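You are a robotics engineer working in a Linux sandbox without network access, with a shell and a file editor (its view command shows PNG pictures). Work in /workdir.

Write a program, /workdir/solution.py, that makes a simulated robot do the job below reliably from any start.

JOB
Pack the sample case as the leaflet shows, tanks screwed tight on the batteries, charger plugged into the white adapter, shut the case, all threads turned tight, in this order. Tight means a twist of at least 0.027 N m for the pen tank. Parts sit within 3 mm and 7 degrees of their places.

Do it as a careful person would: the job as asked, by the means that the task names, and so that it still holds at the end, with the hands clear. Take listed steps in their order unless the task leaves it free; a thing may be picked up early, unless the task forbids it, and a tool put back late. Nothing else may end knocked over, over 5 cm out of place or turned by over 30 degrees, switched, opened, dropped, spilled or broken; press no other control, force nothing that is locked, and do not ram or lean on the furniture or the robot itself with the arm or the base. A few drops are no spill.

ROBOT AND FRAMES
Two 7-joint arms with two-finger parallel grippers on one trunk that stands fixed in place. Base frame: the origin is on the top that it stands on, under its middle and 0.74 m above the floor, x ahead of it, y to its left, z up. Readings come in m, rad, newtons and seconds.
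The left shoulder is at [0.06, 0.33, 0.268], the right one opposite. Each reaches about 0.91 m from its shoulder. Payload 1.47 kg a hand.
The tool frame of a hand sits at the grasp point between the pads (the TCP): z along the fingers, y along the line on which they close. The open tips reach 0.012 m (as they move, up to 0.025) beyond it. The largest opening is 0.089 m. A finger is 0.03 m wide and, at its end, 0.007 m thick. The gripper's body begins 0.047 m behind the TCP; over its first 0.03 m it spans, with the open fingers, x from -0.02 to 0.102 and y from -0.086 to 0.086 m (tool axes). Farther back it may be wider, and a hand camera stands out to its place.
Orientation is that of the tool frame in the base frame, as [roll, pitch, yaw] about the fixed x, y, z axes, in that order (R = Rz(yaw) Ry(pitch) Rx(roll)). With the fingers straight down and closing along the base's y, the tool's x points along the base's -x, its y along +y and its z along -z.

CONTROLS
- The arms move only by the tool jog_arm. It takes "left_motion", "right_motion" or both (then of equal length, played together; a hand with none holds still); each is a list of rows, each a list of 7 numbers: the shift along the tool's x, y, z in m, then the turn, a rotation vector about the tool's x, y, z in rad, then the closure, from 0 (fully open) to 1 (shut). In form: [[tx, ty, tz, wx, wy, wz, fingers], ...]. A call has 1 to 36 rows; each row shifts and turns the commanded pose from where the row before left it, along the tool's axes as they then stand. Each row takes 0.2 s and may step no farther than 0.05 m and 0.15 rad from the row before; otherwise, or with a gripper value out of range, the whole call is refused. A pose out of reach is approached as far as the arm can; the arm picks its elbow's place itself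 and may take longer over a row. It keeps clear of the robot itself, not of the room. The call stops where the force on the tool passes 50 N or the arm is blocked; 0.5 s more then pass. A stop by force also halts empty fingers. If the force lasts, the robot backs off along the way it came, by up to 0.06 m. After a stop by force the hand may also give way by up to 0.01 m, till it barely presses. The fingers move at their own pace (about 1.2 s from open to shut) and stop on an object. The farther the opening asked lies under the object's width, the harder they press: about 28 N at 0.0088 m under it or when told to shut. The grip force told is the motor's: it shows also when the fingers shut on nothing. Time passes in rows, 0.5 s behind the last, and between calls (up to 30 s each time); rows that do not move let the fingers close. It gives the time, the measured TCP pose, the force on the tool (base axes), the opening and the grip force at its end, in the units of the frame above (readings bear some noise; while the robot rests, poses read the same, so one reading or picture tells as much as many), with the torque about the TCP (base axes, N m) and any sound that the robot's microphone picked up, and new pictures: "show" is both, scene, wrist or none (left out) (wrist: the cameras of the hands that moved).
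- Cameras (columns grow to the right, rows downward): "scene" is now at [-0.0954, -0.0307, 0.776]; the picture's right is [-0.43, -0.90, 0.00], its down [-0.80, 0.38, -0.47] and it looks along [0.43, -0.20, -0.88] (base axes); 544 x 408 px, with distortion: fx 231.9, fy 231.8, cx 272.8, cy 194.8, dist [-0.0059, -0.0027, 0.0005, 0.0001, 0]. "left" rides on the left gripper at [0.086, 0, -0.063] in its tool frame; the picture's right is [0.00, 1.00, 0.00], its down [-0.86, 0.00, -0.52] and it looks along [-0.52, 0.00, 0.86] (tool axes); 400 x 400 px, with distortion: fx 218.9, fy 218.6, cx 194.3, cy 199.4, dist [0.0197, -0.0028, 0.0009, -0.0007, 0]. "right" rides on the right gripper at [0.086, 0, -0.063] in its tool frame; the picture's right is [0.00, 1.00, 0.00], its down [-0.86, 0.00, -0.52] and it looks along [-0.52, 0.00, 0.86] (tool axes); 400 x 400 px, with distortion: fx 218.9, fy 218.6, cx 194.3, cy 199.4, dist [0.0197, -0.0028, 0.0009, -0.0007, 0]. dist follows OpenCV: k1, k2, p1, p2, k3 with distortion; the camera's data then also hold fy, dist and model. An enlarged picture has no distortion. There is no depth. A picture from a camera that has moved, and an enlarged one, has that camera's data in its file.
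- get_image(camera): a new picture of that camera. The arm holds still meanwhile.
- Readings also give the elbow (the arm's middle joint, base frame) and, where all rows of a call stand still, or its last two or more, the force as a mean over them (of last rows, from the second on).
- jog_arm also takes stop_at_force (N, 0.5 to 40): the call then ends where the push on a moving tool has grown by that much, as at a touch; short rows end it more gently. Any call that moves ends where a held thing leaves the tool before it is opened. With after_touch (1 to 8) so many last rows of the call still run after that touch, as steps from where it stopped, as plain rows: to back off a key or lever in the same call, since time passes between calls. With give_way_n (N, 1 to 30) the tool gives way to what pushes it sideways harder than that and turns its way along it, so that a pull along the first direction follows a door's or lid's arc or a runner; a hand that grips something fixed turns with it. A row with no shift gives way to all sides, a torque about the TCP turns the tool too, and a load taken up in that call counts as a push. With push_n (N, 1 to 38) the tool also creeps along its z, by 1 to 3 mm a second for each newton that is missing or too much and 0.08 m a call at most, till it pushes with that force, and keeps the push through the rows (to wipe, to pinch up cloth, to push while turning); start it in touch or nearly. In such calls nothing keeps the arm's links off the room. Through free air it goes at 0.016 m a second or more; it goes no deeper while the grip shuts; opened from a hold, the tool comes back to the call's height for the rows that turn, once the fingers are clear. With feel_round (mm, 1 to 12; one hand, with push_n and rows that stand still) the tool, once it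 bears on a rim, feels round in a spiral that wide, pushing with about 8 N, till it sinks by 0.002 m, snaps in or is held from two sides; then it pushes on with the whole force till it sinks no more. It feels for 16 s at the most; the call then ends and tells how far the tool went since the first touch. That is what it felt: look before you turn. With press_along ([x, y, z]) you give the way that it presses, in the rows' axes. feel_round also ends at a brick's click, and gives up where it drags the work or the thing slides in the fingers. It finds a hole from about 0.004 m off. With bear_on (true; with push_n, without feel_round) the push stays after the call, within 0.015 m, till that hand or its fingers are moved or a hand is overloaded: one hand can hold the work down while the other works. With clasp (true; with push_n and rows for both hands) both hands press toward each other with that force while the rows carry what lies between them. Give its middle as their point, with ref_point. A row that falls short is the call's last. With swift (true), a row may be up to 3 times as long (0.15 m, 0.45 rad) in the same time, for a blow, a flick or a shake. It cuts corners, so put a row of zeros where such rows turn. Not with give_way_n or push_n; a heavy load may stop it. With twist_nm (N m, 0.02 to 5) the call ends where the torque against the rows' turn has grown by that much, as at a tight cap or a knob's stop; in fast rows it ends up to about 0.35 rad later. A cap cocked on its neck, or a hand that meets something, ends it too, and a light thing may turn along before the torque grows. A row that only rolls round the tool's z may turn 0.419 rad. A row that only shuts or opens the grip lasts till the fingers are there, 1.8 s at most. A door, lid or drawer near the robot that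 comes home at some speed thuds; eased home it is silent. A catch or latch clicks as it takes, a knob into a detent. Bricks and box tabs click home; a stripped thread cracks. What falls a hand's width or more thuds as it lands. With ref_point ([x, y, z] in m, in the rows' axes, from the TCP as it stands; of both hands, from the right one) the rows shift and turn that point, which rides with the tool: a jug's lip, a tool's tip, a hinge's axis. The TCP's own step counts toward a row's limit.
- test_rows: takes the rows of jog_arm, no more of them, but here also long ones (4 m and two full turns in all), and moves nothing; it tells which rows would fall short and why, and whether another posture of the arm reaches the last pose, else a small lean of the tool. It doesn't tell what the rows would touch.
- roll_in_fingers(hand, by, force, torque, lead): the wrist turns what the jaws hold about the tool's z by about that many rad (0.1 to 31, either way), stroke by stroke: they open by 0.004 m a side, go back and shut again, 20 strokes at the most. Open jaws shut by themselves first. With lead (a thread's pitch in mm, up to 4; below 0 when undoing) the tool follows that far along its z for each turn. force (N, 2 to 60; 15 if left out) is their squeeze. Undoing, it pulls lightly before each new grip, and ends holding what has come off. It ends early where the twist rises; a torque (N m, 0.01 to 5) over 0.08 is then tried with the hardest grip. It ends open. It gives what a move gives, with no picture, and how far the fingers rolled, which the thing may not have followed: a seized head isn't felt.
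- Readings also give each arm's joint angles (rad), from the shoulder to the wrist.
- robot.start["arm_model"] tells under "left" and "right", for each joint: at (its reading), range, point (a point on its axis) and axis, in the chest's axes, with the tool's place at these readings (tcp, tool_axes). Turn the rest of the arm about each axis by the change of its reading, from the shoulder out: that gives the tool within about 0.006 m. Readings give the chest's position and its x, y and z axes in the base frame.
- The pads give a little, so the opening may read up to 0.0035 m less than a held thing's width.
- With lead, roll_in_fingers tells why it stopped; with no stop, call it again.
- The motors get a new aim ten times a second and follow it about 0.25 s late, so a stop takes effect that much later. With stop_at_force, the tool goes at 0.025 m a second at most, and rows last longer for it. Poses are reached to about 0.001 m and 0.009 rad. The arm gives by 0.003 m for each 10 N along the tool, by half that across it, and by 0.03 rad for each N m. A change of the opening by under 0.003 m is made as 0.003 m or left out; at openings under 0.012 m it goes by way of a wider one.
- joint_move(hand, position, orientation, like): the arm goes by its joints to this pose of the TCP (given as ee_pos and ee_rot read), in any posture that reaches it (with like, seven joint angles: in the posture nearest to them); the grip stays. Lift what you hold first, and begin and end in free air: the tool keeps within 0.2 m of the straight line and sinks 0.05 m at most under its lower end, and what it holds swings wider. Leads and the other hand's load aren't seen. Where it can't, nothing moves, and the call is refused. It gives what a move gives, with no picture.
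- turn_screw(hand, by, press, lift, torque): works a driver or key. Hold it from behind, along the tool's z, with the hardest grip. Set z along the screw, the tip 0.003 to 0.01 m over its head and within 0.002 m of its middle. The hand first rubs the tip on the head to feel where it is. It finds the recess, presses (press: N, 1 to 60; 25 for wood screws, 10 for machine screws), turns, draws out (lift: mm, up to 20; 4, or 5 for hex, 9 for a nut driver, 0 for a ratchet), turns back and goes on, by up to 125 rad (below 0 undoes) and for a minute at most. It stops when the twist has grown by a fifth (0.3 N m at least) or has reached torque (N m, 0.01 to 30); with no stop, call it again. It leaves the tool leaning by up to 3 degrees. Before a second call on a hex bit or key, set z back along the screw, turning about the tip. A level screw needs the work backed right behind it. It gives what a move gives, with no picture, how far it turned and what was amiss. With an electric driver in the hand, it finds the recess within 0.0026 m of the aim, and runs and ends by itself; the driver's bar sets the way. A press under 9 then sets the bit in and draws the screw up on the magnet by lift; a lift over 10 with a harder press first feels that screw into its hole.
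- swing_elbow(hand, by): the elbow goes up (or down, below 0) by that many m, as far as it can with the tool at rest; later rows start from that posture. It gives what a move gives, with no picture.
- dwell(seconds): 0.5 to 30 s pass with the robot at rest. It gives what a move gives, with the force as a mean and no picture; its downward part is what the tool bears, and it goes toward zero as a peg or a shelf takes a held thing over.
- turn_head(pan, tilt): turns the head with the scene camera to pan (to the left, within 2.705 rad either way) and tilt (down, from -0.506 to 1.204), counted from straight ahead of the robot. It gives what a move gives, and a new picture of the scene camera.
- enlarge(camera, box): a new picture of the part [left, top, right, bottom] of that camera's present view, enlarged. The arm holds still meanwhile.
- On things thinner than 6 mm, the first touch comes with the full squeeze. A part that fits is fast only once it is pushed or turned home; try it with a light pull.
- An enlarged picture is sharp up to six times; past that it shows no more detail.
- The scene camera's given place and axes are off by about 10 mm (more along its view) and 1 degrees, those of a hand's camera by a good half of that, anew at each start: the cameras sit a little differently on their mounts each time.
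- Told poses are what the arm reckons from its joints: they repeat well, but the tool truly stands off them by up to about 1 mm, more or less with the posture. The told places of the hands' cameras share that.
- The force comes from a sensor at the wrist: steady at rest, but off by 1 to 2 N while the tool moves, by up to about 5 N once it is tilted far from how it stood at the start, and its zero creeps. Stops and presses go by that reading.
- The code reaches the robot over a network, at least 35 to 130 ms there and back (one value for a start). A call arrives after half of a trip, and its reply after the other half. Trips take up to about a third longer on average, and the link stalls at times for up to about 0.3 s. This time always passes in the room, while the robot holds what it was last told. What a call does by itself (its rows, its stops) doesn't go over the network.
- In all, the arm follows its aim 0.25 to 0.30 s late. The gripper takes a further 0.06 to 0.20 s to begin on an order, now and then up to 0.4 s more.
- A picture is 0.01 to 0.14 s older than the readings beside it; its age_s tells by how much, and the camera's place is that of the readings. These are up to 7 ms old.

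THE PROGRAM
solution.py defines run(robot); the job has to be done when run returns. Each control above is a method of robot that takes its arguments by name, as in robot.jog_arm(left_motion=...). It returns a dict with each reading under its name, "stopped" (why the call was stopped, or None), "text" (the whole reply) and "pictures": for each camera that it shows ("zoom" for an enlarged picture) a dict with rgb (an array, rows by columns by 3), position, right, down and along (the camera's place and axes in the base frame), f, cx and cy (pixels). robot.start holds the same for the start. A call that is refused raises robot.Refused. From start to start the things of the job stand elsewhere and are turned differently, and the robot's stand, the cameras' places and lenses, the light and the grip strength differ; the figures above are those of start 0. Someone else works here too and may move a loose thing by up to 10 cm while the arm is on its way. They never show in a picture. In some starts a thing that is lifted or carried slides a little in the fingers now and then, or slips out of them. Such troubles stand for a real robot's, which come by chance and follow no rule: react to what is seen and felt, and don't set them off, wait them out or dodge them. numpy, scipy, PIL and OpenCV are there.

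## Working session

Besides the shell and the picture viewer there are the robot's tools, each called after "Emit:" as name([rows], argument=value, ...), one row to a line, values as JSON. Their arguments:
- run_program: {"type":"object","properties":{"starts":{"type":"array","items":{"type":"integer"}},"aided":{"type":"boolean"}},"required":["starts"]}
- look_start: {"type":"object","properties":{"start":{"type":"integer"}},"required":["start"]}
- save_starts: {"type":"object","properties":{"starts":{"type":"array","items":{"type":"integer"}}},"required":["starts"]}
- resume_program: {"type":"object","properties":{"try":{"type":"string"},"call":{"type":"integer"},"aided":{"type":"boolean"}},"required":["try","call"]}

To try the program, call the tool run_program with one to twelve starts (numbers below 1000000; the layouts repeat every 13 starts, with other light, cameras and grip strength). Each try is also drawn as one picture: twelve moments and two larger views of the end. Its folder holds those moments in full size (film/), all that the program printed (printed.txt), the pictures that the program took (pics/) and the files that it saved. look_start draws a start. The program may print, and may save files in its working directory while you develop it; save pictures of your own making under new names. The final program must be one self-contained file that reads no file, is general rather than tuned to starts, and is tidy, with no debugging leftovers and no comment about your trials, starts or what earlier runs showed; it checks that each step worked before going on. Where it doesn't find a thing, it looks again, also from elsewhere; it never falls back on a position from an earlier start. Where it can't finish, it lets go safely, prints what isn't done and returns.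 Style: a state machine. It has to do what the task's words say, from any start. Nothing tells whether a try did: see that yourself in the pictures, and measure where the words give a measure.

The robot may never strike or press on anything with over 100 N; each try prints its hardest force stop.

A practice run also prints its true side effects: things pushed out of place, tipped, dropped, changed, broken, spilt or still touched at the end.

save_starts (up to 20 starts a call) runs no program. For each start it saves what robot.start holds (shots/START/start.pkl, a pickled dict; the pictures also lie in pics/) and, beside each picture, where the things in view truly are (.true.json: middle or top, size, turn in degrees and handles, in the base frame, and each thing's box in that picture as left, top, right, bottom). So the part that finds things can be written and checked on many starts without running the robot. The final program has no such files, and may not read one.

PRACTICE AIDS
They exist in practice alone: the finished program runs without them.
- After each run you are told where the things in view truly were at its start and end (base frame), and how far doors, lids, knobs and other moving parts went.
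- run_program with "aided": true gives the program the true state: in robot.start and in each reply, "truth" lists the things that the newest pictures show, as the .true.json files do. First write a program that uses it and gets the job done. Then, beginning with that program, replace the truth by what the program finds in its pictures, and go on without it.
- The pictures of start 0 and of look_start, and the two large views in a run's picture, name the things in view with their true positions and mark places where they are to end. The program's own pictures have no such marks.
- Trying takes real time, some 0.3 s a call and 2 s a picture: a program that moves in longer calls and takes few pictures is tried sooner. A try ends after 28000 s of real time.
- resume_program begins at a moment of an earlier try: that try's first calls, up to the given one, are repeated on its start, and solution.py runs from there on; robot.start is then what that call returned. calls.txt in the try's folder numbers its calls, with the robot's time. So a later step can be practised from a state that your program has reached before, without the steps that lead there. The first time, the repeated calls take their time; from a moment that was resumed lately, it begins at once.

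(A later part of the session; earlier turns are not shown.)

```bash
cd /workdir; ls; ls dev src runs | head -150; wc -l src/*.py solution.py
```

```text
__pycache__
dev
old
pics
runs
shots
solution.py
src
start0
dev:
ba.py
base.py
col.py
dims.py
drop.py
dv.py
e1.py
e2.py
e3.py
e4.py
e5.py
e6.py
e7.py
e8.py
e9.py
ed.py
f1.py
fe.pkl
he.pkl
kin.py
lay.py
lg.sh
mk.sh
mont.py
ms.pkl
off.py
ov.py
probe.py
sim.py
st.py
sv.py
t1.py
t10.py
t11.py
t12.py
t13.py
t14.py
t15.py
t16.py
t17.py
t18.py
t19.py
t2.py
t20.py
t21.py
t22.py
t23.py
t24.py
t25.py
t26.py
t27.py
t28.py
t29.py
t3.py
t30.py
t31.py
t32.py
t33.py
t34.py
t35.py
t36.py
t37.py
t4.py
t5.py
t6.py
t7.py
t8.py
t9.py
util.py
views.pkl
vis0.py
why.py

runs:
002_start1
003_start0
004_start0
005_start0
006_start0
007_start0
008_start0
008_start3
008_start7
009_start0
010_start3
011_start3
012_start3
013_start3
014_start3
015_start7
016_start3
017_start3
018_start7
019_start13
019_start15
019_start22
020_start3
021_start3
022_start3
023_start3
024_start3
025_start3
025_start5
025_start7
025_start9
026_start26
026_start27
026_start28
026_start29
026_start30
026_start31
026_start32
026_start33
026_start34
026_start36
026_start37
026_start38
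027_start34
028_start34
029_start34
030_start34
031_start34
032_start39
032_start40
032_start41
032_start43
032_start44
032_start45
032_start47
032_start50
034_start41
034_start42
034_start46
034_start47
034_start48
034_start49
034_start51
034_start60
035_start42

src:
a_geom.py
b_arm.py
c_shapes.py
d_vision.py
e_models.py
f_parts.py
g_hand.py
h_cell.py
   127 src/a_geom.py
   216 src/b_arm.py
   160 src/c_shapes.py
   282 src/d_vision.py
    75 src/e_models.py
   129 src/f_parts.py
   230 src/g_hand.py
   168 src/h_cell.py
   238 src/h_finder.py
   167 src/i_handling.py
   280 src/j_pens.py
   242 src/m_machine.py
  2398 solution.py
  4712 total
```

```bash
cd /workdir; cat dev/mk.sh; cat dev/probe.py; cat dev/drop.py
```

```text
#!/bin/sh
cd /workdir; cat src/*.py "$@" > solution.py; python3 -m py_compile solution.py
import pickle as _pk, sys as _sys, time as _tm
np.set_printoptions(precision=2,suppress=True,linewidth=170)
_log=dict(n=0,calls=0,t0=_tm.time(),truth=None,t=0,pend=None); _f=open('log.txt','w')
def _say(*a): print(*[round(float(x),2) if isinstance(x,(float,np.floating)) else x for x in a],file=_f,flush=True)
Cell.note=lambda self,*a: _say('    v%d'%_log['n'],*a)
_call=Cell.call
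def _flush(c):
    if _log['pend']:
        d=_log['pend']; _log['pend']=None; W=c.whereabouts()
        d.update(case=c.case,parts={p.name:(W.get(p),p.packed,p in c.items and p.mate is None) for p in c.parts}); _pk.dump(d,open('v%03d.pkl'%d['n'],'wb'))
def _c(self,control,**k):
    if control!='enlarge' or _log['pend']: _flush(self)
    r=_call(self,control,**k); _log['calls']+=1; _log['t']=r.get('t',_log['t']); _log['cell']=self
    if r.get('truth'): _log['truth']=r['truth']
    if r.get('stopped') and 'asked' not in r['stopped']: _say('    [%d] stop %s: %s'%(_log['calls'],control,r['stopped'][:250]))
    if 'heard' in r: _say('    [%d] heard %s'%(_log['calls'],r['heard']))
    return r
Cell.call=_c
_dev=Hand.develop
def _d(self,shot):
    p=_dev(self,shot)
    if self.grey is None and _sys._getframe(1).f_code.co_name=='overview': return p
    pass; c=self.cell; _flush(c); _log['n']+=1
    _log['pend']=dict(n=_log['n'],shot={**shot,"rgb":np.clip(shot["rgb"],0,255).astype(np.uint8)},pose=p.pose,grey=0.0 if self.grey is None else self.grey,side=self.side,tool=self.tool,opening=self.opening,truth=_log['truth'],by=_sys._getframe(2).f_code.co_name,
      hands={s:(h.tool,h.opening,h.part and h.part.name,h.hold) for s,h in c.hands.items()},call=_log['calls'])
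    return p
Hand.develop=_d
def _wrap(name):
    f=getattr(Packer,name)
    def g(self):
        _say('%s %s [call %d, t %.0f, real %.0f]'%(name.upper(),self.part.name if self.part else '',_log['calls'],_log['t'],_tm.time()-_log['t0']))
        try: return f(self)
        except Trouble as e: _say('  TROUBLE',e,'[call %d]'%_log['calls']); raise
        except Exception: import traceback; _say('  TROUBLE EXC',traceback.format_exc()[-700:]); raise
        finally: _flush(self.cell)
    setattr(Packer,name,g)
for _s in State:
    if _s.name not in('PLAN','END'): _wrap(_s.name.lower())
_mh=Cell.measure_held
def _mh2(self,hand,picture):
    try: _mh(self,hand,picture)
    finally:
        if _log['truth']:
            c=apply(hand.held,hand.part.shape.middle); t=min(_log['truth'],key=lambda t:np.linalg.norm(c-t['centre']))
            _say('        true',t['name'][:12],(t['centre']-c)@hand.tool[:3,:3]*1e3,'tilt',t.get('tilt'),'vs',np.degrees(np.arccos(abs(hand.held[2,0]))))
Cell.measure_held=_mh2
_rec=Packer.recover
Packer.recover=lambda self: State.FINISH if len(self.troubles)>=_log.get("max",10) else _rec(self)
_fin=Packer.finish
def _finish(self):
    if _log['truth'] and self.cell.case is not None:
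        for t in _log['truth']:
            d=apply(inv(self.cell.case),t['centre'])*1000
            if abs(d[0])<90 and abs(d[1])<125: _say('   ',t['name'],d,t.get('yaw'),t.get('tilt'))
    return _fin(self)
Packer.finish=_finish
# drop test: DROPS parts per run are let fall somewhere on their way; an item that cannot be recovered is skipped
_log['max']=99; TRIES_PER_ITEM=7; _D=dict(R=None,plan=None)
_KINDS=[['tank 1','white battery','tank 2','purple battery'],['car adapter','white adapter','charger'],['red bottle','yellow bottle','green bottle','brown bottle'],['tin','coil 1'],['coil 2','coil 3']]
_sw=Hand.swing
def _swing(self,pose,joints):
    if _D['R'] is None:
        R=_D['R']=np.random.default_rng(int(self.cell.robot.start['pictures']['left']['rgb'].sum())); _D['plan']={str(R.choice(k)):R.uniform() for k in _KINDS}; _say('DROPS',_D['plan'])
    p=self.part
    if p and p.name in _D['plan'] and not p.loose and self.set_down is None and _D['R'].uniform()<(.3 if p.mate or 'tank' in p.name else .6):
        q=self.read('joint angles'); q=q+(joints-q)*_D['R'].uniform(.1,1); del _D['plan'][p.name]
        try: _sw(self,self.arm.tool(q),q)
        except Refusal: pass
        _say('DROP',p.name,'joined' if p in self.cell.items and not p.mate else '',self.side,apply(self.held,p.shape.middle),'in case',apply(inv(self.cell.case),apply(self.held,p.shape.middle)))
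        _D['last']=p; self.cell.call('jog_arm',**{self.side+'_motion':[[0.]*6+[1-(self.opening+.008)/FULL_OPENING]]}); self.jog([np.zeros(6)])
    return _sw(self,pose,joints)
Hand.swing=_swing
def run(robot):
    m=Packer(robot); fin=Packer.finish; Packer.finish=lambda s:0; out=[]
    for _ in range(5):
        m.run()
        if m.is_shut or m.item is None: break
        it=m.item; _say('GIVE UP',it.name); out.append(it.name)
        for h in m.hands:
            try: h.back_out(); m.let_go(h)
            except MISHAPS as e: _say('  giveup',e); h.part=None; h.open_to(.04)
        m.cell.items.remove(it)
    _say('RESULT',out,m.is_shut); fin(m)
import builtins; print=lambda *a,**k: builtins.print(*a,**k) if k else None
```

```bash
cd /workdir; cat src/a_geom.py src/b_arm.py
```

```text
"""Pack the sample case as its leaflet shows and shut it.

The hand cameras are calibrated on their own fingers, every part is found by its colours and measured by
fitting its outline, and the arms move on routes that are checked against the lid, the room and each other.
Poses are 4 x 4 matrices in the base frame; lengths are in metres unless a table says millimetres.
"""
import itertools
from dataclasses import dataclass, field
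from enum import Enum, auto

import cv2
import numpy as np
from scipy.sparse.csgraph import dijkstra
from scipy.spatial import cKDTree
from scipy.spatial.transform import Rotation

MM = 0.001
DEG = np.pi / 180
UP = np.array([0.0, 0.0, 1.0])


class Trouble(Exception):
    """A step did not work; the state machine takes stock and tries it again."""


class NoWay(Trouble):
    """No free posture or route was found."""


class Refusal(Trouble):
    """The robot refused a call, and nothing moved."""


# ---------------------------------------------------------------- geometry

def shift(x=0.0, y=0.0, z=0.0):
    pose = np.eye(4)
    pose[:3, 3] = x, y, z
    return pose


def turn(x=0.0, y=0.0, z=0.0):
    pose = np.eye(4)
    pose[:3, :3] = cv2.Rodrigues(np.array([x, y, z], float))[0]
    return pose


def inv(pose):
    return np.linalg.inv(pose)


def apply(pose, points):
    """Points (..., n, 3) carried by a pose or by a stack of poses."""
    points = np.asarray(points, float)
    if points.ndim == 1:
        return pose[..., :3, :3] @ points + pose[..., :3, 3]
    return points @ np.swapaxes(pose[..., :3, :3], -1, -2) + pose[..., None, :3, 3]


def unit(vectors):
    return vectors / np.maximum(np.linalg.norm(vectors, axis=-1, keepdims=True), 1e-12)


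def rotvec(pose):
    return Rotation.from_matrix(pose[..., :3, :3]).as_rotvec()


def nudge(pose, change):
    """The pose shifted by change[:3] and turned about its origin by change[3:], both in the outer frame."""
    moved = turn(*change[3:]) @ pose
    moved[:3, 3] = pose[:3, 3] + change[:3]
    return moved


def offset(start, end):
    """The change that nudges start onto end."""
    return np.r_[end[:3, 3] - start[:3, 3], rotvec(end @ inv(start))]


def close_by(pose, other, distance, angle):
    change = offset(pose, other)
    return np.linalg.norm(change[:3]) < distance and np.linalg.norm(change[3:]) < angle


def raised(pose, height):
    return shift(z=height) @ pose


def heading(vector):
    return np.arctan2(vector[1], vector[0])


def angle_between(a, b):
    return np.arccos(np.clip(unit(a) @ unit(b), -1, 1))


def frame(origin, x_axis, z_hint):
    """The pose with this origin and x axis whose z axis lies nearest to z_hint."""
    x_axis = unit(np.asarray(x_axis, float))
    y_axis = unit(np.cross(z_hint, x_axis))
    pose = shift(*origin)
    pose[:3, :3] = np.c_[x_axis, y_axis, np.cross(x_axis, y_axis)]
    return pose


def aligned(pose, like):
    """The pose of a round part, rolled about its axis to agree with another."""
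    return frame(pose[:3, 3], pose[:3, 0], like[:3, 2])


def pointing_down(yaw, lean=0.0):
    """Fingers down with the camera's side at this heading; the hand's top leans toward that side."""
    return turn(z=yaw) @ turn(x=np.pi) @ turn(y=-lean)


def box_distance(pose, half, points):
    """Signed distance of points from a box."""
    beyond = np.abs((points - pose[:3, 3]) @ pose[:3, :3]) - half
    return np.linalg.norm(np.maximum(beyond, 0), axis=-1) + np.minimum(beyond.max(-1), 0)


def ball_distance(balls, points):
    """Signed distance of points from the nearest of some balls (x, y, z, radius)."""
    squares = (points ** 2).sum(-1)[..., None] - 2 * points @ balls[:, :3].T + (balls[:, :3] ** 2).sum(-1)
    return (np.sqrt(np.abs(squares)) - balls[:, 3]).min(-1, initial=np.inf)


# ---------------------------------------------------------------- arms and routes

FULL_OPENING = 0.0887
# Balls round the right arm's links with all joints at zero, from its base: link, x, y, z, radius (mm).
LINK_BALLS = np.array([
    (0, 0, 0, 30, 64), (0, 0, 0, 90, 50), (0, 0, 0, 140, 50), (1, 0, 0, 200, 50), (1, 0, -10, 268, 56),
    (1, 0, 40, 268, 54), (2, 0, 110, 268, 28), (2, 0, 95, 315, 48), (2, 0, 85, 370, 50), (2, 0, 40, 390, 55),
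    (2, 0, 0, 400, 55), (3, 0, 0, 470, 48), (3, 30, 0, 530, 50), (3, 52, 0, 561, 50), (3, 52, -40, 561, 50),
    (3, 40, 0, 590, 45), (4, 52, -85, 561, 48), (4, 30, -85, 620, 40), (4, -10, -50, 680, 50),
    (4, -25, 0, 710, 48), (5, -25, 0, 770, 45), (5, -25, 20, 830, 40), (5, -25, 50, 903, 45),
    (6, -25, -20, 903, 45), (6, -65, -10, 900, 45), (6, -101, 0, 890, 42), (6, -101, 0, 940, 42),
    (7, -101, 0, 990, 40), (7, -101, 0, 1035, 43)])
# Balls round the gripper's body, the box on its back and its camera, in the tool frame: x, y, z, radius (mm).
BODY_BALLS = np.array([
    (0, 28, -70, 28), (0, -28, -70, 28), (0, 0, -70, 28), (0, 18, -100, 36), (0, -18, -100, 36),
    (-38, 0, -92, 22), (-38, 0, -110, 22), (93, 0, -75, 21), (65, 0, -97, 15)])
# Boxes round the head's foot and stalk, the leaflet's stand and the two walls: pose and half sizes.
ROOM = [(shift(-0.025, 0, 0.07), (0.07, 0.045, 0.07)), (shift(0.04, 0, 0.085), (0.035, 0.022, 0.022)),
        (shift(-0.06, -0.01, 0.4), (0.085, 0.04, 0.4)), (shift(-0.05, -0.64, 0.107) @ turn(y=-28 * DEG), (0.06, 0.24, 0.15)),
        (shift(0, 0.96, 0.5), (2, 0.5, 1)), (shift(-0.64, 0, 0.5), (0.5, 2, 1))]
TABLE = shift(z=-0.5), (2, 2, 0.504)
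WORK_AREA = np.array([(0.08, -0.82), (0.42, 0.30)])
TABLE_AREA = np.array([(0.08, -0.88), (0.48, 0.38)])
ROUTE_FLOOR = 0.045
ROUTE_MARGIN = 0.012
CHOICE_MARGIN = 0.006
WORK_MARGIN = 0.002
NO_LOAD = np.zeros((0, 4))


def finger_tip(opening):
    """How far the finger tips reach beyond the TCP at this opening."""
    return np.sqrt(0.055 ** 2 - (0.035465 - (FULL_OPENING - opening) / 2) ** 2) - 0.030039


def finger_balls(opening):
    """Balls round the knuckles (first four) and the fingers, in the tool frame."""
    half, tip = opening / 2, finger_tip(opening)
    side = [(0, 0.033 + 0.7 * half, -0.042, 0.021), (0, 0.016 + half, -0.02, 0.017)]
    side += [(x, half + 0.005, tip - z, 0.0085) for x in (-0.008, 0.008) for z in (0.009, 0.026)]
    return np.array([(x, sign * y, z, r) for x, y, z, r in side for sign in (1, -1)])


class Arm:
    """Kinematics of one arm, for stacks of postures."""

    def __init__(self, start, side):
        model, chest = start["arm_model"][side], np.array(start["chest position"])
        self.mirror = 1 if side == "right" else -1
        self.reading, self.limits = np.array(model["at"]), np.array(model["range"])
        self.axes, self.points = unit(np.array(model["axis"], float)), np.array(model["point"]) + chest
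        self.twists = np.zeros((7, 4, 4))
        for twist, axis, point in zip(self.twists, self.axes, self.points):
            twist[:3, :3] = np.cross(np.eye(3), axis)
            twist[:3, 3] = np.cross(point, axis)
        self.tool_at_reading = frame(np.array(model["tcp"]) + chest, model["tool_axes"][0], model["tool_axes"][2])
        self.base = self.points[0] * (1, 1, 0)
        self.link_of = LINK_BALLS[:, 0]
        upright = LINK_BALLS[:, 1:4] * (MM, self.mirror * MM, MM) + self.base
        self.centres = apply(inv(self.links(np.zeros(7)))[self.link_of], upright[:, None])

    def links(self, joints):
        change = (joints - self.reading)[..., None, None]
        steps = np.eye(4) + np.sin(change) * self.twists + (1 - np.cos(change)) * (self.twists @ self.twists)
        poses = [np.broadcast_to(np.eye(4), steps.shape[:-3] + (4, 4))]
        for joint in range(7):
            poses.append(poses[-1] @ steps[..., joint, :, :])
        return np.stack(poses, -3)

    def tool(self, joints):
        return self.links(joints)[..., 7, :, :] @ self.tool_at_reading

    def balls(self, joints, tool_balls):
        """Centres and radii of the balls round the links, followed by those that ride with the tool."""
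        links = self.links(joints)
        on_links = apply(links[..., self.link_of, :, :], self.centres)[..., 0, :]
        on_tool = apply(links[..., 7, :, :] @ self.tool_at_reading, tool_balls[:, :3])
        return np.concatenate([on_links, on_tool], -2), np.r_[LINK_BALLS[:, 4] * MM, tool_balls[:, 3]]

    def solve(self, goal, joints, rounds):
        """The postures nearest to the given ones that put the tool at the goal, and which of them get there."""
        for _ in range(rounds):
            links = self.links(joints)
            tool = links[:, 7] @ self.tool_at_reading
            axes = (links[:, :7, :3, :3] @ self.axes[:, :, None])[..., 0]
            levers = tool[:, None, :3, 3] - apply(links[:, :7], self.points[:, None])[:, :, 0]
            error = np.c_[goal[..., :3, 3] - tool[:, :3, 3],
                          0.3 * rotvec(goal[..., :3, :3] @ np.swapaxes(tool[:, :3, :3], 1, 2))]
            effect = np.concatenate([np.cross(axes, levers), 0.3 * axes], 2)
            step = (effect @ np.linalg.solve(np.swapaxes(effect, 1, 2) @ effect + 1e-4 * np.eye(6),
                                             error[..., None]))[..., 0]
            step /= np.maximum(1, np.abs(step).max(1, keepdims=True) / 0.5)
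            joints = np.clip(joints + step, self.limits[:, 0] + 0.08, self.limits[:, 1] - 0.08)
        return joints, np.linalg.norm(error, axis=1) < 1.5 * MM

    def seeds(self, goal):
        """Rough postures with the elbow up, from which to solve for a goal."""
        bearing = self.mirror * heading(apply(goal, (0, 0, -0.2)) - self.base)
        return np.array([(bearing - elbow, -0.3, elbow, 2.3, wrist, 1.2, roll) for elbow in (-1.2, -0.6, 0, 0.6, 1.2)
                         for wrist in (-1.2, 0, 1.2) for roll in (-2.0, 0, 2.0)])


class Planner:
    """Clearance, postures and routes of one arm.

    Nothing may touch the walls. The floors (boxes too) and the balls round other things are kept clear of as well,
    except by the finger tips and their load at work.
    """

    def __init__(self, arm, joints, opening, load, walls, floors, things):
        self.arm, self.joints, self.walls, self.floors, self.things = arm, joints, walls, floors, things
        self.loaded = len(load) > 0
        self.tool_balls = np.vstack([BODY_BALLS * MM, finger_balls(opening), load])
        link_of = np.r_[arm.link_of, np.full(len(self.tool_balls), 8)]
        self.tips = np.arange(len(link_of)) >= len(LINK_BALLS) + len(BODY_BALLS) + 4
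        self.moving = link_of >= 2
        near, far = link_of[:, None], link_of[None]
        self.pairs = np.nonzero((near <= 2) & (far >= 5) | (near <= 4) & (far >= 7) | (near == 5) & (far == 8))

    def clearance(self, joints, working=False):
        """The least gap of each posture."""
        centres, radii = self.arm.balls(joints, self.tool_balls)
        first, second = self.pairs
        own = np.linalg.norm(centres[:, first] - centres[:, second], axis=-1) - radii[first] - radii[second]
        walls = np.min([box_distance(*box, centres) for box in self.walls], 0)
        rest = np.min([box_distance(*box, centres) for box in self.floors] + [ball_distance(self.things, centres)], 0)
        gaps = np.minimum(walls, np.where(self.tips & working, np.inf, rest)) - radii
        return np.minimum(gaps[:, self.moving].min(1), own.min(1))

    def lowest(self, joints):
        centres, radii = self.arm.balls(joints, self.tool_balls)
        return (centres[..., 2] - radii)[:, self.moving].min(1)

    def follow(self, joints, poses):
        """Where straight moves through the poses lead from each posture, and the least gap on the way."""
        least = self.clearance(joints, working=True)
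        for start, end in zip(poses, poses[1:]):
            change = offset(start, end)
            count = int(max(np.linalg.norm(change[:3]) / 0.03, np.linalg.norm(change[3:]) / 0.15)) + 1
            for step in range(1, count + 1):
                joints, reached = self.arm.solve(nudge(start, change * step / count), joints, 3)
                least = np.where(reached, np.minimum(least, self.clearance(joints, working=True)), -1)
        return joints, least

    def postures(self, poses, margin=ROUTE_MARGIN):
        """(cost, posture) at the first pose, best first, from which the others are reached in straight moves."""
        joints, reached = self.arm.solve(poses[0], np.vstack([self.joints, self.arm.seeds(poses[0])]), 22)
        joints = joints[reached]
        if not len(joints):
            return []
        ends, gaps = self.follow(joints, poses)
        slack = np.minimum(np.abs(joints[..., None] - self.arm.limits), np.abs(ends[..., None] - self.arm.limits))
        costs = (60 * np.maximum(0.035 - gaps, 0) + 2 * np.maximum(0.4 - slack.min((1, 2)), 0)
                 + 0.1 * np.abs(joints - self.joints).max(1) + 0.15 * np.abs(joints[:, 2])
                 + 0.1 * np.abs(joints[:, 4]) + np.maximum(0.3 - joints[:, 5], 0))
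        return [(costs[k], joints[k]) for k in np.argsort(costs) if gaps[k] >= margin]

    def route(self, goal, shunned):
        """Postures that lead to the goal on straight lines of the joints and round the shunned ones, or None.

        A load stays low over the table.
        """
        ends = np.array([self.joints, goal])
        berths = [(posture, min(0.3, 0.8 * np.abs(ends - posture).max(1).min())) for posture in shunned]
        places = self.arm.tool(ends)[:, :3, 3]
        margin = min(ROUTE_MARGIN, self.clearance(ends).min() - 2 * MM)
        floor = min(ROUTE_FLOOR, self.lowest(ends).min() - 2 * MM)
        low = np.minimum(WORK_AREA[0], places[:, :2].min(0) - 0.01)
        high = np.maximum(WORK_AREA[1], places[:, :2].max(0) + 0.01)
        random = np.random.default_rng(0)
        for count, headroom in ((0, 0.04), (60, 0.04), (150, 0.08), (200, 0.25), (400, 0.35)):
            ceiling = places[:, 2].max() + (headroom if self.loaded else headroom + 0.15)

            def free(joints):
                at = self.arm.tool(joints)[:, :3, 3]
                over_table = (at[:, :2] > low).all(1) & (at[:, :2] < high).all(1)
                return np.all([self.clearance(joints) >= margin, self.lowest(joints) > floor, at[:, 2] < ceiling,
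                               over_table | (not self.loaded)]
                              + [np.abs(joints - posture).max(1) >= berth for posture, berth in berths], 0)

            nodes = ends
            if count:
                share = np.clip(random.uniform(-0.2, 1.2, (count, 1)), 0, 1)
                seeds = ends[0] + share * (ends[1] - ends[0]) + random.normal(0, 0.1 + headroom, (count, 7))
                vias = self.arm.tool(seeds)
                vias[:, :2, 3] += random.normal(0, 0.06, (count, 2))
                vias[:, 2, 3] = random.uniform(places[:, 2].min(), ceiling, count)
                joints = self.arm.solve(vias, seeds, 6)[0]
                nodes = np.vstack([ends, joints[free(joints)]])
            path = self._shortest(nodes, free)
            if path:
                return path
        return None

    @staticmethod
    def _shortest(nodes, free):
        """The shortest free way from the first node to the second; edges are checked only when they are needed."""
        weights = np.linalg.norm((nodes[:, None] - nodes) * (1, 1, 0.7, 1, 0.5, 0.7, 0.4), axis=-1) ** 1.2 + 0.1
        checked = set()
        for _ in range(250):
            lengths, before = dijkstra(weights, indices=1, return_predecessors=True)
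            if np.isinf(lengths[0]):
                return None
            path = [0]
            while path[-1] != 1:
                path.append(before[path[-1]])
            for a, b in sorted(set(zip(path, path[1:])) - checked):
                if not free(np.linspace(nodes[a], nodes[b], int(np.abs(nodes[a] - nodes[b]).max() / 0.04) + 2)).all():
                    weights[a, b] = weights[b, a] = 0
                    break
                checked.add((a, b))
            else:
                return list(nodes[path[1:]])
        return None
```

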